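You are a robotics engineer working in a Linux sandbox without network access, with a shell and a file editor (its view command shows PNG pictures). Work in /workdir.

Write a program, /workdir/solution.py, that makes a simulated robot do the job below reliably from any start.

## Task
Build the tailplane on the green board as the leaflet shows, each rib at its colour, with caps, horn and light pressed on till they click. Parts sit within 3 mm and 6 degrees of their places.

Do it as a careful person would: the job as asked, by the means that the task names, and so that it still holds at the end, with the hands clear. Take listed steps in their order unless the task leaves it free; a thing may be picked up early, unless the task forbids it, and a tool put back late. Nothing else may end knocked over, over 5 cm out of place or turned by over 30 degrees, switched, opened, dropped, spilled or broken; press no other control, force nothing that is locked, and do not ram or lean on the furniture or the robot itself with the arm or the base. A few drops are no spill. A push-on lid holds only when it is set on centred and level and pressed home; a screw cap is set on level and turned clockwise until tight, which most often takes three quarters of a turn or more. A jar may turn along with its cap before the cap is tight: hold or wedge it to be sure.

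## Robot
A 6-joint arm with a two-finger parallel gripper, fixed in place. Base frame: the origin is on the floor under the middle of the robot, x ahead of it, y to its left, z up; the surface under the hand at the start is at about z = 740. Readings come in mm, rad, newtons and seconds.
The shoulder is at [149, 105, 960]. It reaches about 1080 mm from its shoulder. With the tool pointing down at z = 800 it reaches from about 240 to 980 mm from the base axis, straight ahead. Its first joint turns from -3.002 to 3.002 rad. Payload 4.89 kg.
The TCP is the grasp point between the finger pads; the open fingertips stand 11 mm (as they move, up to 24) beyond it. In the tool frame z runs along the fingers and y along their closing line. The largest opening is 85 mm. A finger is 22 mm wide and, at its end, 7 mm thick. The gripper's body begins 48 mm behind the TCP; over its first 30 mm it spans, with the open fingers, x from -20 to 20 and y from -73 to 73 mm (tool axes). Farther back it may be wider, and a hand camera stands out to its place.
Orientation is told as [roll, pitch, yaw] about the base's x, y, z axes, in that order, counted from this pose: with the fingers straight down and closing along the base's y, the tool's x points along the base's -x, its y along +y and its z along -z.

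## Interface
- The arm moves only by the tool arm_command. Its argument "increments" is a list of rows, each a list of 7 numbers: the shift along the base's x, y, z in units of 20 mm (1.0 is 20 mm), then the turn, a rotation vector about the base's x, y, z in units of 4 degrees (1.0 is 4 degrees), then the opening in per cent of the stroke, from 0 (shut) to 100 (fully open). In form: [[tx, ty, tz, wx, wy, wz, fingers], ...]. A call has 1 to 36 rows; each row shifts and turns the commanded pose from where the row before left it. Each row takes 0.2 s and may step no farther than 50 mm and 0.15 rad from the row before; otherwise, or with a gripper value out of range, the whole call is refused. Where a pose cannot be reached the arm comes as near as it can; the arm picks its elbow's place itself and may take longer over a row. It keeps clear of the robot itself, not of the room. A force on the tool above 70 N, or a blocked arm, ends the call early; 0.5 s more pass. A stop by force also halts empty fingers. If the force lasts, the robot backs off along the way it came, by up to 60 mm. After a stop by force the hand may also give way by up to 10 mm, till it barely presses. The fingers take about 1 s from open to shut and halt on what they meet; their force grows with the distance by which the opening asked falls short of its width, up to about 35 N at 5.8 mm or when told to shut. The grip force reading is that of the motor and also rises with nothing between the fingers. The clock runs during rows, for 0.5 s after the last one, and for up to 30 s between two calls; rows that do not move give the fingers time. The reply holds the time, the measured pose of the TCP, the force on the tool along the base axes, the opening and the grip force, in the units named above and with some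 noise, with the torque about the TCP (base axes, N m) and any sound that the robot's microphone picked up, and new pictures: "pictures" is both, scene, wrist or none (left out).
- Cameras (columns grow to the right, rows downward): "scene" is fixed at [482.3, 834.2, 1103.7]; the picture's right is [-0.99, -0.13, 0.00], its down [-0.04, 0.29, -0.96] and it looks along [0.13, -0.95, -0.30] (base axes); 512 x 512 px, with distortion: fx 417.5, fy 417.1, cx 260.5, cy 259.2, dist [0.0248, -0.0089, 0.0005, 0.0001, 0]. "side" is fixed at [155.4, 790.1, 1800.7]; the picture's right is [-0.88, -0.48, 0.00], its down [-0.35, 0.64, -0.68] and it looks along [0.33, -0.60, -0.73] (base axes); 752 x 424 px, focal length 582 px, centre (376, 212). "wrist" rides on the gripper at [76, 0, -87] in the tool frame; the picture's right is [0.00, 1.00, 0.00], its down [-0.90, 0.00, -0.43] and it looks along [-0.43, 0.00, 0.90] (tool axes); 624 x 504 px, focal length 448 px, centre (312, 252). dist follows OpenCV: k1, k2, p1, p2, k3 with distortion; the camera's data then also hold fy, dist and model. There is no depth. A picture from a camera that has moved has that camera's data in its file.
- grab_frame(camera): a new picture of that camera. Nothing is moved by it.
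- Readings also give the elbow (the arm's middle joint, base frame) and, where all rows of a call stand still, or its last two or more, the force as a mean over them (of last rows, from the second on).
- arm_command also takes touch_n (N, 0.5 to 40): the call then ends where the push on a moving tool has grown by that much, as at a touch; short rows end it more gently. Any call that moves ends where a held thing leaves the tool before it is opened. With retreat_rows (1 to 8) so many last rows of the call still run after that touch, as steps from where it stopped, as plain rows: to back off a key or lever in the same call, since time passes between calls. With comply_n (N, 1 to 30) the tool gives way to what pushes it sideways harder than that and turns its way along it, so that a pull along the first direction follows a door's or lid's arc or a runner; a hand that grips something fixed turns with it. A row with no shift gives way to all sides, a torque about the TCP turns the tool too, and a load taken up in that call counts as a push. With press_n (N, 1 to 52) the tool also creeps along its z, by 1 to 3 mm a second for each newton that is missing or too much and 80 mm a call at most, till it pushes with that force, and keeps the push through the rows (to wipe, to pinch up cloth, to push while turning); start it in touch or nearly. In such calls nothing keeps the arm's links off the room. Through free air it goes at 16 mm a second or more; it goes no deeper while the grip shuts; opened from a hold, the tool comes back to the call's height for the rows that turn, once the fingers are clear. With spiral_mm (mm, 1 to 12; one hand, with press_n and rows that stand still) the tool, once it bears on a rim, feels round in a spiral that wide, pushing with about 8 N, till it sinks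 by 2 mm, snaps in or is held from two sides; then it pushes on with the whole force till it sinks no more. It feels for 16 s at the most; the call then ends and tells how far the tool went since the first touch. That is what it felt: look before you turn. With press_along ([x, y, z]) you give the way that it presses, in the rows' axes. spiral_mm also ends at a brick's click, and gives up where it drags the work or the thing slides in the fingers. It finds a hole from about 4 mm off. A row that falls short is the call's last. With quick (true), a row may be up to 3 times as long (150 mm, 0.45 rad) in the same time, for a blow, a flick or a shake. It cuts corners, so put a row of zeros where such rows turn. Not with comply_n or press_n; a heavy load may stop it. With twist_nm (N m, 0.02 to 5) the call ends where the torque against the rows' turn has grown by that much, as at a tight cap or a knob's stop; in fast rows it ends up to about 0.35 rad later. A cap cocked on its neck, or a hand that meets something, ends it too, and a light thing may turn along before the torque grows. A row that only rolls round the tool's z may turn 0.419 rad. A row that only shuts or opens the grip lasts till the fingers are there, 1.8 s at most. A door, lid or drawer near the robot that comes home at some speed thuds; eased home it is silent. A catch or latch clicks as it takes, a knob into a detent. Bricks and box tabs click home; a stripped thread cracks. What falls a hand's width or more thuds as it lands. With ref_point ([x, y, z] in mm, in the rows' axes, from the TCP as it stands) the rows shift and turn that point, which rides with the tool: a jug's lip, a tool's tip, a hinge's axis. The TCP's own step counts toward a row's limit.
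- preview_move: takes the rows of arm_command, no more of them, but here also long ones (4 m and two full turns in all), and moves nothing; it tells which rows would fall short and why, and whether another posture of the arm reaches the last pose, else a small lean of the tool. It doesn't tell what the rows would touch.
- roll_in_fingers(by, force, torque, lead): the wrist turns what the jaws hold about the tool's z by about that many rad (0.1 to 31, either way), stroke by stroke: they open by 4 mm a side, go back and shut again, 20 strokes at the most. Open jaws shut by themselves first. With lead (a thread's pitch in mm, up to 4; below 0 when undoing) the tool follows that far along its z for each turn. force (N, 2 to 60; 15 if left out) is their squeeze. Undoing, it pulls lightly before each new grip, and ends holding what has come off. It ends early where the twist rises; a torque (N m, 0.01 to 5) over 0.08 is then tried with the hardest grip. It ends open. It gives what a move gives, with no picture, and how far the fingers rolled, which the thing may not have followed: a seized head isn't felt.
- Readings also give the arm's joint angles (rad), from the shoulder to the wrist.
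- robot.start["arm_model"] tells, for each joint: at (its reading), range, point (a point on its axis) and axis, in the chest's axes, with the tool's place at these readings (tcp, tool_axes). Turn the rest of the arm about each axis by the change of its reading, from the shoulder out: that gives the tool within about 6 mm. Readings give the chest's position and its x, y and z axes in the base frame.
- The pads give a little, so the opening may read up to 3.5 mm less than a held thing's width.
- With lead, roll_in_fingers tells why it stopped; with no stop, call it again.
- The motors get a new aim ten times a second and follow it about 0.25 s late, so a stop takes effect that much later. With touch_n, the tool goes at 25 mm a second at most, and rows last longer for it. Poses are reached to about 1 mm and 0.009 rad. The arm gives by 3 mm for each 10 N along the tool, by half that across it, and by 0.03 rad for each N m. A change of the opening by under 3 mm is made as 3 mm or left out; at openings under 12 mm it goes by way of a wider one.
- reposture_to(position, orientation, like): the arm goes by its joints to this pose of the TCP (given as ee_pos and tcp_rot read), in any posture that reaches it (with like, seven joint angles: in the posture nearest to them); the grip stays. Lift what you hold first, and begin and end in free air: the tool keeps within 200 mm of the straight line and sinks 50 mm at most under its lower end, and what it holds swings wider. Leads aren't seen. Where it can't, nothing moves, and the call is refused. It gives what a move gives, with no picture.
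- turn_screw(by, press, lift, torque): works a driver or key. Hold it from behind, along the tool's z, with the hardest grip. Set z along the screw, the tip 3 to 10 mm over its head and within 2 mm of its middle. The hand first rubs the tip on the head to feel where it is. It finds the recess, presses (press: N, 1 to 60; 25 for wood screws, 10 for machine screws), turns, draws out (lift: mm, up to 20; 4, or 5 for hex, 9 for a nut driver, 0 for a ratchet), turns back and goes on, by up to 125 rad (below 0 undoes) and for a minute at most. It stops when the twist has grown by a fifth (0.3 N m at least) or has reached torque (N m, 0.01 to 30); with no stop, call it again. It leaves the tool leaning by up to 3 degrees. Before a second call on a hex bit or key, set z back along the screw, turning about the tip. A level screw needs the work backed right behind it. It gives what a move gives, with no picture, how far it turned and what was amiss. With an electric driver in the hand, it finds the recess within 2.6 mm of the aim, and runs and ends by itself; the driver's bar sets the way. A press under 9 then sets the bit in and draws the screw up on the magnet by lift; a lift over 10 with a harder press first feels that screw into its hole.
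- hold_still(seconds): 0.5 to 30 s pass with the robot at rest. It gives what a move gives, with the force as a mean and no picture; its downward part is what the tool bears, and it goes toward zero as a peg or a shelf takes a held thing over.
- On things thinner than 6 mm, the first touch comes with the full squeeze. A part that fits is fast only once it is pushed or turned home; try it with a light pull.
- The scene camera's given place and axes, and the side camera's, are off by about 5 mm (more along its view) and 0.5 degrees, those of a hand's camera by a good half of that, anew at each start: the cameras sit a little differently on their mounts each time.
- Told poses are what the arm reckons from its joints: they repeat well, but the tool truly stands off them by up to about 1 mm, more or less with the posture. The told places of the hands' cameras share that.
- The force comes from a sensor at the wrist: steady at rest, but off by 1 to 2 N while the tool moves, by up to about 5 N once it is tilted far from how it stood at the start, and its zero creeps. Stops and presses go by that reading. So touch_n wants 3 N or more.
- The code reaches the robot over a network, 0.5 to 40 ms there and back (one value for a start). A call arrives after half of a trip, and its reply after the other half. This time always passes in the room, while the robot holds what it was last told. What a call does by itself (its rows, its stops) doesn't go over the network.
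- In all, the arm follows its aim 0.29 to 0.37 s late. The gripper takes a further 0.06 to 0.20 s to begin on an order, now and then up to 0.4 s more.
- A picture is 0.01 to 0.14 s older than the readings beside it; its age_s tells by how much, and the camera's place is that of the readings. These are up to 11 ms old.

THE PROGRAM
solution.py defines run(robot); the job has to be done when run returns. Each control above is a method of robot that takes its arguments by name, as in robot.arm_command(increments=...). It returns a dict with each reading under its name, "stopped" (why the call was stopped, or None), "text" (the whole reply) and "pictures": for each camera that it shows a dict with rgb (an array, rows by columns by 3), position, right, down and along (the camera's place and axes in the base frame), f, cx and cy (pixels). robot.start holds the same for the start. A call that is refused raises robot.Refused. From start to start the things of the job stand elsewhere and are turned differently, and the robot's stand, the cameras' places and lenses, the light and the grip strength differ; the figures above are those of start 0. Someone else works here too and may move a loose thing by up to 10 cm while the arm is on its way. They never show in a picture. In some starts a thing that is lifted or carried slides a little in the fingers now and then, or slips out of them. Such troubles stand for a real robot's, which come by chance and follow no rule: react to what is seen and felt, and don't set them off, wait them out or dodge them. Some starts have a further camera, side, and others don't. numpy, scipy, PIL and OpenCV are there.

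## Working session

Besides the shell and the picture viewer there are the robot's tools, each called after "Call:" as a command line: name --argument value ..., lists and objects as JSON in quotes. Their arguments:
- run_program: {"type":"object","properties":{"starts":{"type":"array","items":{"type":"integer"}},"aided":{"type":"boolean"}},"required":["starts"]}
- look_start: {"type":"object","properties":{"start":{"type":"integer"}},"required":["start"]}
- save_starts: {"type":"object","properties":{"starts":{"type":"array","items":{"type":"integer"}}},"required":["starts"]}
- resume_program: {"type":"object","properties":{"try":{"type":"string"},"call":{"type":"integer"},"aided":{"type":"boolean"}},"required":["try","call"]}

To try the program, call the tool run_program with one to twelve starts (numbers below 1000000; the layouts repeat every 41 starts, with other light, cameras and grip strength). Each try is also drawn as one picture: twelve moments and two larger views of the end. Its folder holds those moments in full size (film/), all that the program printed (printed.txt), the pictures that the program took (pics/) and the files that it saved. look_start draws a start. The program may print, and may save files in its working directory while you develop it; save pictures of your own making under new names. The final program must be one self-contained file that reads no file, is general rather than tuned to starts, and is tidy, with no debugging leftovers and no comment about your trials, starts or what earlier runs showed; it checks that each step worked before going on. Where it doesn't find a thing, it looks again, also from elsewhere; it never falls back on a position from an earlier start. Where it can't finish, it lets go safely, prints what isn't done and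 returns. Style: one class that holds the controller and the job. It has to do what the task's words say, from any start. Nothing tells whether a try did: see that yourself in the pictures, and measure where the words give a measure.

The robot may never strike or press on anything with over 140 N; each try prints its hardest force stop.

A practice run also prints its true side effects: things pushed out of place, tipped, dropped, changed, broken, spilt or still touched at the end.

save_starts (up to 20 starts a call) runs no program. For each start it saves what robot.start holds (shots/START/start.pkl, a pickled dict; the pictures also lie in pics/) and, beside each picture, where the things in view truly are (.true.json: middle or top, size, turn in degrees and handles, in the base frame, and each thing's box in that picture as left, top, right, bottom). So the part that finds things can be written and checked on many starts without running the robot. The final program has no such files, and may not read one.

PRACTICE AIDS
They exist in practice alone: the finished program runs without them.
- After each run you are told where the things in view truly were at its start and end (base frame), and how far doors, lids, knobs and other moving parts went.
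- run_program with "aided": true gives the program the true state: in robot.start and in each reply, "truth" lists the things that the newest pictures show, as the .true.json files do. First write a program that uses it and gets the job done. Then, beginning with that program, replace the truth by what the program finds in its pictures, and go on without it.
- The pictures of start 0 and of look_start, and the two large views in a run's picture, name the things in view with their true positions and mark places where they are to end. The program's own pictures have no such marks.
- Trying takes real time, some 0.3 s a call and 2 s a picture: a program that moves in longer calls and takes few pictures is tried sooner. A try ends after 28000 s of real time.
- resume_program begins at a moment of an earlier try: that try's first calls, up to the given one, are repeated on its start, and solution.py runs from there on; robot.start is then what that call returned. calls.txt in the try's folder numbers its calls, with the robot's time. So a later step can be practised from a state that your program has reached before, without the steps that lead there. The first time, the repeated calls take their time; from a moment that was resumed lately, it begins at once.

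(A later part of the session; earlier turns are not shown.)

```bash
cd /workdir; ls; wc -l src/*.py dev/*.py; cat mk.sh
```

```text
__pycache__
dev
mk.sh
pics
runs
shots
solution.py
src
start0
    93 src/a_head.py
   250 src/b_shapes.py
   302 src/c_vision.py
   131 src/d_arm.py
   167 src/e_parts.py
   154 src/f_find.py
   147 src/g_plan.py
   542 src/h_builder.py
    53 dev/base.py
    38 dev/cal0.py
    75 dev/dbg.py
    14 dev/e1.py
    20 dev/e2.py
    23 dev/e3.py
    20 dev/e4.py
    13 dev/e5.py
    17 dev/e6.py
    15 dev/fits.py
    31 dev/lib.py
    21 dev/meas.py
    14 dev/rect.py
    24 dev/rp.py
    25 dev/t1.py
    13 dev/t10.py
    13 dev/t11.py
    12 dev/t12.py
    10 dev/t2.py
    11 dev/t3.py
    22 dev/t4.py
    53 dev/t5.py
    11 dev/t6.py
    26 dev/t7.py
    14 dev/t8.py
    26 dev/t9.py
    30 dev/tp.py
    28 dev/truth.py
  2458 total
#!/bin/bash
# mk.sh [extra dev files]: assembles solution.py
cd /workdir && cat src/*.py "$@" > solution.py && python -m py_compile solution.py && python -m pyflakes solution.py 2>/dev/null | head
```

```bash
cd /workdir; cat src/a_head.py src/b_shapes.py
```

```text
"""Builds the tailplane on the green board, in the order of the leaflet.

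Every part is a small solid model.  The models are matched to the pictures of the wrist camera
to find the parts, to measure how they sit in the fingers and to check that they are in place.
Lengths are in mm and poses are 4 x 4 matrices in the robot's base frame.  The jig frame has its
origin on the board between the dots: x runs from root to tip, y towards the nose, z up.
"""
import contextlib
import functools
import itertools
import re
from dataclasses import dataclass

import cv2
import numpy as np
from scipy.optimize import least_squares
from scipy.spatial import ConvexHull
from scipy.spatial.transform import Rotation

X, Y, Z = np.eye(3)


# ---------------------------------------------------------------- poses

def turn(axis, degrees):
    return Rotation.from_rotvec(np.radians(degrees) * np.asarray(axis, float)).as_matrix()


def pose(xyz=(0, 0, 0), yaw=0.0, rot=None):
    out = np.eye(4)
    out[:3, :3] = turn(Z, yaw) if rot is None else rot
    out[:3, 3] = xyz
    return out


def inv(t):
    return pose(-t[:3, :3].T @ t[:3, 3], rot=t[:3, :3].T)


def apply(t, points):
    return np.asarray(points, float) @ t[:3, :3].T + t[:3, 3]


def shifted(t, by):
    return pose(t[:3, 3] + by, rot=t[:3, :3])


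def twist(x):
    """The pose for a shift x[:3] and a rotation vector x[3:] in degrees."""
    return pose(x[:3], rot=turn(x[3:6], 1.0))


def untwist(t):
    return np.r_[t[:3, 3], np.degrees(Rotation.from_matrix(t[:3, :3]).as_rotvec())]


def difference(start, goal):
    """The shift and the turn, both along the outer axes, that lead from one pose to another."""
    return untwist(pose(goal[:3, 3] - start[:3, 3], rot=goal[:3, :3] @ start[:3, :3].T))


def moved(start, change):
    return pose(start[:3, 3] + change[:3], rot=turn(change[3:], 1.0) @ start[:3, :3])


def nearest_on(path, t):
    """The pose on a path that is most like t."""
    scale = np.array([1, 1, 1, 3, 3, 3]) ** 2
    poses = []
    for start, goal in zip(path, path[1:]):
        change = difference(start, goal)
        share = (difference(start, t) * scale) @ change / (change * scale @ change + 1e-9)
        poses.append(moved(start, change * np.clip(share, 0, 1)))
    return min(poses, key=lambda p: difference(p, t) ** 2 @ scale)


def unit(v):
    return v / (np.linalg.norm(v, axis=-1, keepdims=True) + 1e-12)


def heading(v):
    return np.degrees(np.arctan2(v[1], v[0]))


def wrap(degrees):
    return (degrees + 180.0) % 360.0 - 180.0


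def lean(t):
    """The angle between a tool's z and straight down."""
    return np.degrees(np.arccos(np.clip(-t[2, 2], -1, 1)))


# ---------------------------------------------------------------- solid models

# Typical sRGB colour of each material, where the bench top is a neutral grey.
PAINT = {
    "bench": (150, 150, 150), "board": (92, 120, 101), "wood": (200, 165, 115),
    "brown": (145, 85, 62), "orange": (190, 125, 78), "red": (200, 60, 58),
    "yellow": (215, 178, 50), "green": (55, 145, 70), "blue": (50, 90, 180),
    "black": (42, 42, 44), "white": (235, 235, 232), "steel": (130, 130, 130),
    "hole": (60, 55, 45), "ink": (90, 90, 92),
}
MATERIALS = list(PAINT)


class Shape:
    """Flat faces, with points along their edges for matching and on them for clearances."""

    def __init__(self, spacing=2.5):
        self.spacing = spacing
        self.faces = []
        self._edges = []

    def loft(self, rings, material, smooth=False):
        """A solid through rings of equally many corners."""
        rings = np.asarray(rings, float)
        count, n = rings.shape[:2]
        corners = rings.reshape(-1, 3)
        loops = [list(range(n))[::-1], list(range((count - 1) * n, count * n))]
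        loops += [[k * n + i, k * n + (i + 1) % n, (k + 1) * n + (i + 1) % n, (k + 1) * n + i]
                  for k in range(count - 1) for i in range(n)]
        areas = [np.cross(corners[f], np.roll(corners[f], -1, 0)).sum(0) for f in loops]
        outward = np.sign(sum(a @ corners[f[0]] for a, f in zip(areas, loops)))
        sides = {}
        for loop, area in zip(loops, areas):
            normal = unit(area * outward)
            self.faces.append((corners[loop], normal, MATERIALS.index(material)))
            for pair in zip(loop, loop[1:] + loop[:1]):
                sides.setdefault(tuple(sorted(pair)), []).append(normal)
        for (a, b), (n1, n2) in sides.items():
            self._edges.append((corners[a], corners[b], n1, n2, not smooth and n1 @ n2 < 0.9))
        return self

    def prism(self, outline, axis, low, high, material):
        """An outline in the two other axes, drawn out along an axis."""
        outline = np.asarray(outline, float)
        return self.loft([np.insert(outline, axis, at, axis=1) for at in (low, high)], material)

    def box(self, xs, ys, zs, material):
        outline = [(xs[0], ys[0]), (xs[1], ys[0]), (xs[1], ys[1]), (xs[0], ys[1])]
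        return self.prism(outline, 2, *zs, material)

    def lathe(self, profile, material, centre=(0, 0), axis=2):
        """A round solid; the profile lists (radius, height)."""
        rings = [np.insert(circle(centre, radius), axis, at, axis=1) for radius, at in profile]
        return self.loft(rings, material, smooth=True)

    def mark(self, outline, axis, at, side, material):
        """A patch of colour on a face that looks along an axis."""
        corners = np.insert(np.asarray(outline, float), axis, at + 0.05 * side, axis=1)
        normal = np.eye(3)[axis] * side
        self.faces.append((corners, normal, MATERIALS.index(material)))
        self._edges += [(a, b, normal, normal, True)
                        for a, b in zip(corners, np.roll(corners, -1, 0))]
        return self

    def done(self):
        rows = []
        for a, b, n1, n2, sharp in self._edges:
            length = np.linalg.norm(b - a)
            count = max(1, int(length / (0.8 * self.spacing)))
            rows += [np.r_[a + (b - a) * (i + 0.5) / count, unit(b - a), n1, n2, length / count, sharp]
                     for i in range(count)]
        rows = np.array(rows)
        self.points, self.tangents, self.side1, self.side2 = np.split(rows[:, :12], 4, axis=1)
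        self.lengths, self.sharp = rows[:, 12], rows[:, 13] > 0
        self.corners = np.vstack([f[0] for f in self.faces])
        self.starts = np.cumsum([0] + [len(f[0]) for f in self.faces])
        self.normals = np.array([f[1] for f in self.faces])
        self.low, self.high = self.corners.min(0), self.corners.max(0)
        self.middle, self.length = (self.low + self.high) / 2, np.linalg.norm(self.high - self.low)
        skin = np.vstack([self.corners, self.points] + [self._cover(*f[:2]) for f in self.faces])
        cells = np.round(skin / (0.7 * self.spacing)).astype(int)
        self.skin = skin[np.unique(cells, axis=0, return_index=True)[1]]
        return self

    def distance(self, one, other):
        """How far the corners lie apart in two poses, at most."""
        return np.linalg.norm(apply(one, self.corners) - apply(other, self.corners), axis=1).max()

    def _cover(self, corners, normal):
        along = unit(corners[1] - corners[0])
        axes = np.array([along, np.cross(normal, along)])
        flat = (corners - corners[0]) @ axes.T / self.spacing
        low = flat.min(0)
        grid = np.zeros(np.ceil(flat.max(0) - low).astype(int)[::-1] + 1, np.uint8)
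        cv2.fillPoly(grid, [np.round((flat - low) * 16).astype(np.int32)], 1, shift=4)
        inner = cv2.erode(grid, np.ones((3, 3)), borderValue=0)
        return corners[0] + (np.argwhere(inner)[:, ::-1] + low) * self.spacing @ axes


def circle(centre, radius, sides=24):
    angles = (np.arange(sides) + 0.5) * 2 * np.pi / sides
    return np.asarray(centre) + radius * np.c_[np.cos(angles), np.sin(angles)]


def oblong(xs, ys):
    return [(xs[0], ys[0]), (xs[1], ys[0]), (xs[1], ys[1]), (xs[0], ys[1])]


def notch(centre, width, mouth, floor):
    """The corners of a chamfered notch, from left to right."""
    half, chamfer = width / 2, mouth + 3 * np.sign(floor - mouth)
    left = [(centre - half - 2, mouth), (centre - half, chamfer), (centre - half, floor)]
    return left + [(2 * centre - x, z) for x, z in left[::-1]]


BENCH_X, BENCH_Y, BENCH_Z = (-470.0, 700.0), (-262.0, 440.0), -12.0
SPAR_Y = 35.0
RIB_X = [-127.5 + 51 * i for i in range(6)]
RIB_COLOURS = ["red", "yellow", "green", "blue", "black", "white"]
RIB_NOSE = [97.3 - 5.2 * i for i in range(6)]
BLOCK_X, HINGE_X, HINGE_Y = 151.0, 102.0, -85.0
LAMP_PIN = (7.8, -27.0)
SOCKET = (-51.0, -2.0)
UNDERSIDE = [(-56, 0)] + notch(-SPAR_Y, 9.8, 0, 11) + notch(SPAR_Y, 9.8, 0, 11)


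def spar_shape(material, hinged):
    cuts = [(x, 6.8, 17) for x in RIB_X] + [(s * BLOCK_X, 20.8, 17) for s in (-1, 1)]
    cuts += [(s * HINGE_X, 18.8, 18) for s in (-1, 1) if hinged]
    top = [p for x, width, floor in sorted(cuts) for p in notch(x, width, 28, floor)]
    outline = [(-170, 0), (-170, 28)] + top + [(170, 28), (170, 0)]
    return Shape().prism(outline, 1, -4.5, 4.5, material).done()


def rib_shape(nose, colour):
    colour = colour.replace("black", "ink")
    top = [(-56, 28)] + notch(-SPAR_Y, 10.8, 34, 24) + notch(SPAR_Y, 10.8, 34, 24)
    top += [(nose + dx, z) for dx, z in ((-9, 24), (-6.5, 20), (-6.5, 8), (6.5, 8), (6.5, 14),
                                         (8.5, 17), (11.5, 17), (11.5, 6), (5.5, 0))]
    shape = Shape().prism(UNDERSIDE + top[::-1], 1, -3, 3, "wood")
    shape.mark(oblong((-11, 11), (-3, 3)), 2, 34, 1, colour)
    for side in (-1, 1):
        shape.mark(oblong((-11, 11), (6, 34)), 1, 3 * side, side, colour)
    return shape.done()


def block_shape(nose):
    top = [(nose - 6, 0), (nose, 8), (nose, 17), (nose - 9, 26), (50, 34), (-42, 34), (-56, 28)]
    return Shape().prism(UNDERSIDE + top, 1, -10, 10, "wood")


def tip_shape():
    fairing = [(-56, -21), (-50, -30), (-32, -38), (-8, -41), (22, -40), (52, -35), (68, -28),
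               (75.5, -21)]
    shape = block_shape(80.6).prism(fairing, 2, 0, 30, "red")
    shape.box((-54.5, 65.5), (-21, -10), (24, 30), "red")
    return shape.lathe([(3.5, 30), (3.5, 38), (2.2, 40)], "steel", LAMP_PIN).done()


def bracket_shape():
    outline = [(-65, 0)] + notch(0, 9.8, 0, 8)
    outline += [(11, 0), (11, 18), (-18, 18), (-21, 15), (-21, 6), (-65, 6)]
    shape = Shape().prism(outline, 1, -9, 9, "white")
    return shape.lathe([(3.5, 6), (3.5, 25), (2, 28)], "white", (HINGE_Y + SPAR_Y, 0)).done()


def elevator_shape():
    outline = [(-150, 23), (150, 23), (150, 8.5), (147, -5.5), (135, -16.5), (110, -22), (-150, -30)]
    shape = Shape().prism(outline, 2, 0, 12, "yellow")
    holes = [circle((s * HINGE_X, 0), 4.3) for s in (-1, 1)]
    holes.append(np.array(oblong((-5.4, 5.4), (-7.9, 7.9))) + SOCKET)
    for hole in holes:
        shape.mark(hole, 2, 12, 1, "hole").mark(hole, 2, 0, -1, "hole")
    return shape.done()


def dome_shape(radius, height, crown, material):
    arc = np.radians([0, 22, 45, 67, 84])
    profile = [(radius * np.cos(a), height - crown + crown * np.sin(a)) for a in arc]
    return Shape(1.5).lathe([(radius, 0)] + profile, material).done()


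def horn_shape():
    shape = Shape(1.5).box((-7.3, 7.3), (-4.8, 4.8), (-9.4, 0), "red")
    shape.box((-11.9, 11.9), (-8.8, 8.8), (0, 3.7), "red")
    return shape.prism([(-11.3, 3.7), (11.3, 3.7), (5, 30.5), (-5, 30.5)], 1, -3, 3, "red").done()


def board_shape():
    shape = Shape().box((-205, 205), (-115, 119), (BENCH_Z, 0), "wood")
    shape.mark(oblong((-205, 205), (-115, 119)), 2, 0, 1, "board")
    for x, colour in zip(RIB_X, RIB_COLOURS):
        shape.mark(circle((x, 0), 7.4), 2, 0.05, 1, colour)
    for sx in (-1, 1):
        shape.box((sx * HINGE_X - 15, sx * HINGE_X + 15), (-102, -66), (0, 10), "wood")
        for y in (-SPAR_Y, SPAR_Y):
            stop = [(sx * x, z) for x, z in ((170.4, 0), (182, 0), (182, 6), (172.4, 6), (170.4, 3))]
            shape.prism(stop, 1, y - 12, y + 12, "wood")
            for sy in (-1, 1):
                cleat = [(y + sy * d, z) for d, z in ((4.9, 0), (12, 0), (12, 14), (6.9, 14), (4.9, 11))]
                shape.prism(cleat, 0, sx * 51 - 11, sx * 51 + 11, "wood")
    return shape.done()


RACK_X, RACK_Y, RACK_Z = [-243.0 - 37 * i for i in range(6)], -155.0, BENCH_Z + 4
STAND_Y = (-210.0, -166.0)
CRADLE = (331.0, -15.0)
HOLDER = (352.0, -210.0, 3.0)


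def holders_shape():
    """The rib rack, the spar stands, the rod's cradles and the horn's holder."""
    shape = Shape()

    def comb(ends, slots, width, height):
        cuts = [p for c in sorted(slots) for p in ((c - width / 2, height), (c - width / 2, 4),
                                                   (c + width / 2, 4), (c + width / 2, height))]
        outline = [(ends[0], 0), (ends[0], height)] + cuts + [(ends[1], height), (ends[1], 0)]
        return np.array(outline) + (0, BENCH_Z)

    for y in (-19, 19, 53):
        shape.prism(comb((-444, -227), RACK_X, 7, 13), 1, RACK_Y + y - 5, RACK_Y + y + 5, "wood")
    for x in (-90, 90):
        shape.prism(comb((-226, -150), STAND_Y, 10, 13), 0, x - 10, x + 10, "wood")
    for y in (-91, 91):
        shape.prism(comb((CRADLE[0] - 13, CRADLE[0] + 13), CRADLE[:1], 13, 9), 1,
                    CRADLE[1] + y - 8, CRADLE[1] + y + 8, "wood")
    x, y, z = HOLDER
    shape.box((x - 22, x + 22), (y - 15, y + 15), (BENCH_Z, z), "wood")
    return shape.mark(oblong((x - 5.7, x + 5.7), (y - 8.2, y + 8.2)), 2, z, 1, "hole").done()


def leaflet_shape():
    """A card that leans back on a folded foot; the origin is the middle of its lower edge."""
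    shape = Shape(6).prism([(0, 0), (137, 263), (138, 262.5), (1, 0)], 0, -210, 210, "white")
    return shape.prism([(20, 0), (110, 190), (190, 0)], 0, -80, 80, "white").done()


def room_shape():
    """Room to keep out of: the tool chest and what stands on the next bench."""
    shape = Shape(12).box((510, 950), (-1000, -355), (0, 228), "red")
    shape.box((570, 950), (-1000, -540), (228, 300), "red")
    shape.box((-552, -502), (-215, -15), (BENCH_Z, 60), "wood")
    shape.box((-538, -516), (-105, -30), (60, 165), "wood")
    shape.box((-548, -502), (70, 130), (BENCH_Z, 105), "white")
    shape.box((-545, -507), (8, 48), (BENCH_Z, 45), "red")
    shape.box((-800, -570), (-230, 80), (BENCH_Z, 50), "wood")
    return shape.prism([(195, BENCH_Z), (335, 260), (400, BENCH_Z)], 0, -900, -485, "white").done()
```

```bash
cd /workdir; cat src/c_vision.py src/d_arm.py
```

```text
# ---------------------------------------------------------------- pictures

def tones(rgb):
    """Log brightness and two colour differences that shading leaves nearly unchanged."""
    r, g, b = np.moveaxis(np.asarray(rgb, np.float32), -1, 0)
    level = (r + g + b) / 3 + 12
    return np.stack([np.log(level), (r - g) / level, ((r + g) / 2 - b) / level], -1)


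TONES = tones(list(PAINT.values()))
BENCH, BOARD, BLACK, STEEL, HOLE = (MATERIALS.index(m) for m in
                                    ("bench", "board", "black", "steel", "hole"))
NOBODY, HAND, SELF = -1, -2, -3
# Hue, its tolerance, and the least and greatest saturation of the coloured materials.
HUES = {"wood": (61, 5, 0.24, 0.8), "orange": (52, 3, 0.45, 1.0), "brown": (44, 4.5, 0.36, 1.0),
        "yellow": (74, 5, 0.55, 2), "red": (26, 8, 0.5, 2), "green": (160, 15, 0.33, 2),
        "blue": (253, 15, 0.25, 2)}


class Canvas:
    """A depth picture of solid models; each pixel has a material, an owner and a share of light from above."""

    def __init__(self, view, base=None):
        self.view = view
        if base is None:
            self.nearness = np.zeros(view.size, np.float32)
            self.material = np.full(view.size, BENCH, np.int8)
            self.owner = np.full(view.size, NOBODY, np.int8)
            self.light = np.full(view.size, 100, np.int8)
        else:
            self.nearness, self.material, self.owner, self.light = (
                layer.copy() for layer in (base.nearness, base.material, base.owner, base.light))

    def draw(self, shape, place, owner):
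        """Draws a shape whose pose in the camera's frame is place."""
        view, (height, width) = self.view, self.view.size
        corners = apply(place, shape.corners)
        normals = shape.normals @ place[:3, :3].T
        offsets = np.einsum("ij,ij->i", normals, corners[shape.starts[:-1]])
        pixels = view.pixels(corners)
        for i in np.flatnonzero(offsets < -1e-3):
            span = slice(shape.starts[i], shape.starts[i + 1])
            outline = pixels[span]
            if corners[span, 2].min() < 15:
                outline = view.pixels(self._clip(corners[span], 15))
                if len(outline) < 3:
                    continue
            x0, y0 = np.maximum(np.floor(outline.min(0)), 0).astype(int)
            x1, y1 = np.minimum(np.ceil(outline.max(0)) + 1, (width, height)).astype(int)
            if x1 <= x0 or y1 <= y0:
                continue
            inside = np.zeros((y1 - y0, x1 - x0), np.uint8)
            cv2.fillPoly(inside, [np.round((outline - (x0, y0)) * 16).astype(np.int32)], 1, shift=4)
            a, b, c = normals[i] / offsets[i]
            nearness = np.minimum(a * view.xs[x0:x1] + b * view.ys[y0:y1, None] + c,
                                  1 / max(corners[span, 2].min(), 15))
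            window = np.s_[y0:y1, x0:x1]
            front = (inside > 0) & (nearness > self.nearness[window])
            self.nearness[window][front] = nearness[front]
            self.material[window][front] = shape.faces[i][2]
            self.owner[window][front] = owner
            self.light[window][front] = 100 * max(normals[i] @ view.camera[2, :3], 0)
        return self

    @staticmethod
    def _clip(corners, depth):
        kept = []
        for a, b in zip(corners, np.roll(corners, -1, 0)):
            if a[2] >= depth:
                kept.append(a)
            if (a[2] >= depth) != (b[2] >= depth):
                kept.append(a + (b - a) * (depth - a[2]) / (b[2] - a[2]))
        return np.array(kept).reshape(-1, 3)


class View:
    """One picture with its camera's pose; hand marks the pixels that the fingers hide."""

    def __init__(self, picture):
        self.rgb = picture["rgb"]
        self.size = self.rgb.shape[:2]
        self.focal = np.array([picture["f"], picture.get("fy", picture["f"])])
        self.centre = np.array([picture["cx"], picture["cy"]]) - 0.5
        self.xs = ((np.arange(self.size[1]) - self.centre[0]) / self.focal[0]).astype(np.float32)
        self.ys = ((np.arange(self.size[0]) - self.centre[1]) / self.focal[1]).astype(np.float32)
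        if picture.get("dist") is not None:
            matrix = np.array([[self.focal[0], 0, self.centre[0]],
                               [0, self.focal[1], self.centre[1]], [0, 0, 1]])
            self.rgb = cv2.undistort(np.ascontiguousarray(self.rgb), matrix,
                                     np.asarray(picture["dist"], float))
        axes = np.array([picture[k] for k in ("right", "down", "along")], float).T
        self.told = pose(picture["position"], rot=Rotation.from_matrix(axes).as_matrix())
        self.camera = self.told
        self.hand = np.zeros(self.size, bool)
        self.balance(np.ones(3))

    def balance(self, gains):
        self.tones = tones(self.rgb * np.asarray(gains, np.float32))
        self._slopes, self._likeness = {}, {}

    def pixels(self, points):
        """The pixels of points that are given in the camera's frame."""
        return points[..., :2] / np.maximum(points[..., 2:], 1.0) * self.focal + self.centre

    def project(self, points):
        return self.pixels(apply(inv(self.camera), points))

    def flatten(self, image, xs, ys, height):
        """An image of this view laid on a level plane, and how well each cell is seen."""
        cells = np.dstack([*np.meshgrid(xs, ys), np.full((len(ys), len(xs)), height)])
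        points = apply(inv(self.camera), cells)
        pixels = self.pixels(points)
        distance = np.linalg.norm(points, axis=-1)
        steepness = (self.camera[2, 3] - height) / distance
        seen = (sample(np.float32(~self.hand), pixels) > 0.99) & (points[..., 2] > 20)
        return sample(image, pixels), np.float32(seen * steepness ** 6 * (400 / distance) ** 2)

    def ground(self, height):
        """Where the ray of each pixel meets a level plane."""
        rays = np.dstack([*np.meshgrid(self.xs, self.ys), np.ones(self.size)]) @ self.camera[:3, :3].T
        steps = (height - self.camera[2, 3]) / np.minimum(rays[..., 2:], -1e-3)
        return self.camera[:3, 3] + rays * steps

    def likeness(self, material):
        """How much each pixel looks like a material, from 0 to 1."""
        if material not in self._likeness:
            level, redness, warmth = np.moveaxis(cv2.blur(self.tones, (2, 2)), -1, 0)
            saturation = np.hypot(redness, warmth)
            if material in HUES:
                hue, tolerance, least, most = HUES[material]
                off = np.abs(wrap(np.degrees(np.arctan2(warmth, redness)) - hue))
                like = (ramp(off, 1.7 * tolerance, tolerance) * ramp(saturation, 0.75 * least, least)
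                        * ramp(saturation, 1.25 * most, most))
            else:
                grey = (saturation < 0.12) & ~self.hand
                usual = np.median(np.r_[level[grey], np.log(130)])
                bare = np.float32(grey & (level > usual - 0.5) & (level < usual + 0.3))
                total, share = (cv2.blur(a, (81, 81)) for a in (bare * level, bare))
                lighter = level - (total + 0.05 * usual) / (share + 0.05)
                limits = {"white": (0.1, 0.3), "black": (-0.2, -0.7), "ink": (0.45, 0.2)}[material]
                like = ramp(saturation, 0.3, 0.18) * ramp(lighter, *limits)
            self._likeness[material] = np.float32(like * ~self.hand)
        return self._likeness[material]

    def slopes(self, scale):
        """The tones' gradients along the columns and rows, as heights of steps."""
        if scale not in self._slopes:
            blurred = cv2.GaussianBlur(self.tones, (0, 0), 0.7 * scale)
            gain = 1.75 * np.hypot(0.7 * scale, 0.9) / 8
            self._slopes[scale] = [cv2.Sobel(blurred, cv2.CV_32F, *d, scale=gain)
                                   for d in ((1, 0), (0, 1))]
        return self._slopes[scale]


def sample(image, pixels, border=0):
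    maps = pixels.astype(np.float32)
    return cv2.remap(image, maps[..., 0], maps[..., 1], cv2.INTER_LINEAR, borderValue=border)


def ramp(value, zero, one):
    return np.clip((value - zero) / (one - zero), 0, 1)


class Outline:
    """The edge points of a shape that a view should show, and the step expected at each."""

    def __init__(self, view, shape, place, backdrop, most=500):
        self.view = view
        self.canvas = canvas = Canvas(view, backdrop).draw(shape, place, SELF)
        points = apply(place, shape.points)
        rays = unit(points)
        facing = [np.einsum("ij,ij->i", n @ place[:3, :3].T, rays) for n in (shape.side1, shape.side2)]
        rim = (facing[0] < 0) != (facing[1] < 0)
        crease = shape.sharp & (np.maximum(*facing) < 0)
        pixels = view.pixels(points)
        within = np.all((pixels > 5) & (pixels < np.array(view.size[::-1]) - 6), axis=1)
        ids = np.flatnonzero((rim | crease) & within & (points[:, 2] > 20))
        col, row = np.round(pixels[ids]).astype(int).T
        farthest = cv2.erode(canvas.nearness, np.ones((3, 3)))[row, col]
        ids = ids[(farthest * (points[ids, 2] - 0.6) < 1) & ~view.hand[row, col]]
        along = view.pixels(points[ids] + 0.5 * shape.tangents[ids] @ place[:3, :3].T) - pixels[ids]
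        extent = 2 * np.linalg.norm(along, axis=1) * shape.lengths[ids]
        if len(ids) > most:
            keep = np.random.default_rng(0).choice(len(ids), most, replace=False)
            ids, along, extent = ids[keep], along[keep], extent[keep] * len(ids) / most
        self.points = shape.points[ids]
        self.pixels = pixels[ids]
        self.along = unit(along)
        self.across = self.along[:, ::-1] * (1, -1)
        sides = [tuple(np.round(self.pixels + s * self.across).astype(int).T[::-1]) for s in (2.0, -2.0)]
        ahead, behind = (canvas.material[side] for side in sides)
        shading = canvas.light[sides[0]] - canvas.light[sides[1]]
        shaded = (ahead == behind) & (np.abs(shading) > 40)
        step = TONES[ahead] - TONES[behind]
        strength = np.linalg.norm(step[:, 1:], axis=1)
        self.coloured = ramp(strength, 0.1, 0.25) * (ahead != HOLE) * (behind != HOLE)
        self.colour_step = unit(step[:, 1:])
        dark = np.isin(ahead, (BLACK, HOLE)) != np.isin(behind, (BLACK, HOLE))
        self.bright_step = np.sign(step[:, 0]) * dark + np.sign(shading) * shaded
        self.distinct = (ahead != behind)
        self.weights = np.minimum(extent, 30) * np.select([self.distinct, shaded], [1.0, 0.6], 0.2)

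    def response(self, offsets, scale):
        """How much the picture looks like each edge at the given offsets from it."""
        gx, gy = (sample(g, self.pixels[:, None] + offsets) for g in self.view.slopes(scale))
        slope = gx * self.across[:, None, :1] + gy * self.across[:, None, 1:]
        colour = np.maximum(np.einsum("ijk,ik->ij", slope[..., 1:], self.colour_step), 0)
        sign = self.bright_step[:, None]
        bright = np.where(sign == 0, np.abs(slope[..., 0]), np.maximum(slope[..., 0] * sign, 0))
        share = self.coloured[:, None]
        return share * colour * 2.0 + (1 - 0.8 * share) * bright

    def measure(self, reach):
        """The offset of the likeliest edge across each point, and how strong that edge is."""
        steps = np.arange(-reach - 0.5, reach + 0.51, 0.5)
        line = steps[None, :, None] * self.across[:, None]
        profile = np.mean([self.response(line + s * self.along[:, None], 1) for s in (-1, 0, 1)], 0)
        left, mid, right = profile[:, :-2], profile[:, 1:-1], profile[:, 2:]
        peaks = (mid >= left) & (mid > right)
        merit = peaks * mid / (mid + 0.15) * np.exp(-0.5 * (steps[1:-1] / (0.6 * reach)) ** 2)
        best = np.arange(len(profile)), merit.argmax(1)
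        bend = np.minimum(left[best] - 2 * mid[best] + right[best], -1e-6)
        fine = np.clip(0.5 * (left[best] - right[best]) / bend, -1, 1)
        return steps[1:-1][best[1]] + 0.5 * fine, ramp(mid[best], 0.02, 0.12) * peaks[best]


@dataclass
class Match:
    """Fitted parameters, their uncertainty, and the share of the edges that the pictures bear out."""
    x: np.ndarray
    spread: np.ndarray
    support: float
    extent: float
    outlines: list


def align(shape, scenes, place, sigma, search=None, start=None, rounds=3):
    """Fits the parameters x of a shape's pose to the edges in some views.

    scenes lists (view, canvas of everything else); place(x, view) is the shape's pose in the
    camera's frame; sigma is how far each parameter may be expected from zero; search maps up to
    three parameters to the range that is combed through first.  The first three parameters are
    shifts; the edges that fix the worse borne out of the first two count for half of the support.
    """
    sigma = np.asarray(sigma, float)
    x = np.zeros(len(sigma)) if start is None else np.array(start, float)

    def trace(most):
        found = [Outline(view, shape, place(x, view), backdrop, most) for view, backdrop in scenes]
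        return [o for o in found if len(o.points) > 3]

    def motion(outline):
        """The pixels of an outline at x and their derivatives."""
        at = [outline.view.pixels(apply(place(x + d, outline.view), outline.points))
              for d in np.vstack([np.zeros(len(x)), 0.01 * np.eye(len(x))])]
        return at[0], np.stack([(p - at[0]) / 0.01 for p in at[1:]], -1)

    keys, ranges = list(search or {}), np.array(list((search or {}).values()), float)
    while keys:
        outlines = trace(400 // len(scenes))
        if not outlines:
            break
        slopes = [motion(o)[1][..., keys] for o in outlines]
        rates = np.percentile(np.linalg.norm(np.vstack(slopes), axis=1), 85, axis=0) + 1e-6
        scale = int(2 ** np.clip(np.ceil(np.log2((rates * ranges).max() / 9)), 0, 3))
        counts = np.clip(np.ceil(rates * ranges / scale), 1, 12).astype(int)
        trials = np.array(list(itertools.product(
            *[np.linspace(-r, r, 2 * n + 1) for r, n in zip(ranges, counts)])), np.float32)
        cells = np.mgrid[-16:17, -16:17].reshape(2, -1).T[:, ::-1]
        score = np.zeros(len(trials))
        for outline, slope in zip(outlines, slopes):
            patch = outline.response(scale * cells[None], scale)
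            patch = patch / (patch + 0.2)
            moves = np.clip(np.rint(slope.astype(np.float32) @ trials.T / scale), -16, 16).astype(int) + 16
            score += outline.weights @ np.take_along_axis(patch, moves[:, 1] * 33 + moves[:, 0], 1)
        x[keys] += trials[np.argmax(score * (1 - 0.01 * np.square(trials / ranges).sum(1)))]
        if scale == 1:
            break
        ranges = np.minimum(ranges, 2.0 * ranges / counts)

    spread, support, extent, outlines = sigma, 0.0, 0.0, []
    for reach in [3.0] * (rounds - 2) + [2.0, 1.5]:
        outlines = trace(500)
        if not outlines:
            break
        offsets, strength = map(np.concatenate, zip(*[o.measure(reach) for o in outlines]))
        slope = np.vstack([np.einsum("ij,ijk->ik", o.across, motion(o)[1]) for o in outlines])
        weights = np.concatenate([o.weights for o in outlines])
        step = np.zeros(len(x))
        for _ in range(6):
            miss = offsets - slope @ step
            trust = 0.1 * weights * strength / (1 + (miss / (0.4 * reach)) ** 2) ** 2
            normal = slope.T @ (slope * trust[:, None]) + np.diag(sigma ** -2)
            step = np.linalg.solve(normal, slope.T @ (trust * offsets) - x / sigma ** 2)
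        x = x + step
        spread, extent = np.sqrt(np.diag(np.linalg.inv(normal))), weights.sum()
        borne = strength * ramp(np.abs(miss), 1.4, 0.7)
        bearing = weights[:, None] * unit(slope[:, :3])[:, :2] ** 2
        support = (weights @ borne / extent + ((borne @ bearing + 3) / (bearing.sum(0) + 10)).min()) / 2
    return Match(x, spread, support, extent, outlines)


# ---------------------------------------------------------------- arm and hand

DOWN = np.diag([-1.0, 1.0, -1.0])
FULL_OPENING = 85.0
LONGEST_REACH, SHORTEST_REACH, LAST_JOINT_LIMIT = 806.0, 190.0, 171.0
LINK_RADIUS = 60.0


class Posture:
    """Where the links lie for one tool pose or a stack of them; shoulder is on the arm's axis."""

    def __init__(self, tool, shoulder):
        self.shoulder, self.along = shoulder, tool[..., :3, 2]
        self.wrist = tool[..., :3, 3] - 242.2 * self.along - shoulder
        x, y = self.wrist[..., 0], self.wrist[..., 1]
        swing = np.arctan2(y, x) - np.arcsin(np.minimum(134 / np.hypot(x, y), 1))
        self.outward = np.stack([np.cos(swing), np.sin(swing), 0 * swing], -1)
        self.side = np.cross(Z, self.outward)
        self.backward = unit(np.cross(self.side, self.along))
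        self.forearm = self.wrist + 100 * self.backward - 134 * self.side
        self.roll = np.degrees(np.arctan2(
            np.sum(np.cross(self.backward, tool[..., :3, 0]) * self.along, -1),
            np.sum(self.backward * tool[..., :3, 0], -1)))
        self.stretch = np.linalg.norm(self.forearm, axis=-1)
        self.reachable = ((self.stretch < LONGEST_REACH) & (np.abs(self.roll) < LAST_JOINT_LIMIT)
                          & (np.sum(self.forearm * self.outward, -1) > SHORTEST_REACH))

    def links(self):
        """The middle lines of the forearm and of the wrist, as a chain of points."""
        towards = self.forearm / self.stretch
        along = (self.stretch ** 2 + 425 ** 2 - 392 ** 2) / (2 * self.stretch)
        elbow = along * towards + np.sqrt(max(425 ** 2 - along ** 2, 0)) * np.cross(towards, self.side)
        return self.shoulder + np.array([elbow, self.forearm, self.forearm + 134 * self.side,
                                         self.wrist, self.wrist + 80 * self.along])


def sweep(start, goal, shoulder):
    """Poses from start to goal round the arm's axis, with the last joint turning the direct way."""
    def state(tool):
        offset = tool[:3, 3] - shoulder
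        along = turn(Z, -heading(offset)) @ tool[:3, 2]
        return np.r_[heading(offset), np.hypot(*offset[:2]), offset[2], along, Posture(tool, shoulder).roll]

    first = state(start)
    change = state(goal) - first
    change[0] = wrap(change[0])
    count = max(np.linalg.norm(goal[:3, 3] - start[:3, 3]) / 34, abs(change[6]) / 6 + abs(change[0]) / 6,
                np.linalg.norm(change[3:6]) / 0.1)
    path = []
    for share in np.linspace(0, 1, int(count) + 2)[1:-1]:
        now = first + share * change
        swing = turn(Z, now[0])
        tool = pose(shoulder + swing @ (now[1], 0, now[2]))
        tool[:3, 2] = along = swing @ unit(now[3:6])
        tool[:3, 0] = turn(along, now[6]) @ Posture(tool, shoulder).backward
        tool[:3, 1] = np.cross(along, tool[:3, 0])
        path.append(tool)
    return path + [goal]


def fingertip(opening):
    """How far the fingertips stand beyond the TCP."""
    return np.sqrt(57.15 ** 2 - (opening / 2 - 5.5) ** 2) - 32.9


def hand_boxes(opening):
    """Low and high corners of boxes round the half of the hand on the tool's +y side."""
    face, tip = opening / 2, fingertip(opening)
    return np.array([
        [(-11, face, tip - 37.5), (11, face + 7.1, tip)],
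        [(-8, face + 7, tip - 37.5), (8, face + 13.8, tip - 5)],
        [(-19.5, face, tip - 58), (19.5, face + 28, tip - 36)],
        [(-22, 0, -100), (22, min(face + 44, 76), tip - 55)],
        [(-42, 0, -165), (42, 42, -86)],
        [(32, 0, -132), (104, 32, -74)],
        [(-64, 0, -119), (-32, 24, -64)]])


def hand_corners(opening):
    corners = np.array([c for box in hand_boxes(opening) for c in itertools.product(*box.T)])
    return np.vstack([corners, corners * (1, -1, 1)])


@functools.lru_cache(maxsize=None)
def hand_points(opening):
    """Points on those faces of the hand that can meet something from above."""
    points = []
    for (low, high), spacing in zip(hand_boxes(opening), (4, 4, 6, 8, 9, 9, 9)):
        grid = np.array(list(itertools.product(
            *[np.linspace(a, b, int(np.ceil((b - a) / spacing)) + 1) for a, b in zip(low, high)])))
        points.append(grid[(grid[:, 0] == low[0]) | (grid[:, 0] == high[0]) | (grid[:, 2] == high[2])])
    return np.vstack(points + [p * (1, -1, 1) for p in points]).astype(np.float32)


@functools.lru_cache(maxsize=None)
def finger_shape(opening):
    """The fingers as far as the wrist camera sees them."""
    shape = Shape()
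    for low, high in hand_boxes(opening)[:4]:
        for side in (-1, 1):
            inner = side * max(low[1], opening / 2)
            shape.box((low[0], high[0]), (inner, side * high[1]), (low[2], high[2]), "black")
    return shape.done()


def hand_gap(tool, opening, points, most=10.0):
    """The least distance from the hand to the bench and to some points, up to most."""
    lowest = apply(tool, hand_corners(opening))[:, 2].min()
    points = points[points[:, 2] > lowest - most]
    local = apply(inv(tool), points[np.abs(points - tool[:3, 3]).max(1) < 190])
    local[:, 1] = np.abs(local[:, 1])
    gap = min(most, lowest - BENCH_Z + 1.5)
    for low, high in hand_boxes(opening):
        beyond = np.maximum(low - local, local - high)
        beyond = beyond[beyond.max(1) < gap]
        if len(beyond):
            gap = min(gap, np.linalg.norm(np.maximum(beyond, 0), axis=1).min())
    return gap


def arm_gap(posture, points):
    """The least distance from the arm's links to the bench and to some points."""
    chain = posture.links()
    points = points[points[:, 2] > chain[:, 2].min() - LINK_RADIUS - 10]
    gap = chain[:, 2].min() - BENCH_Z
    for a, b in zip(chain, chain[1:]):
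        share = np.clip((points - a) @ (b - a) / ((b - a) @ (b - a)), 0, 1)
        gap = np.linalg.norm(points - a - share[:, None] * (b - a), axis=1).min(initial=gap)
    return gap - LINK_RADIUS
```

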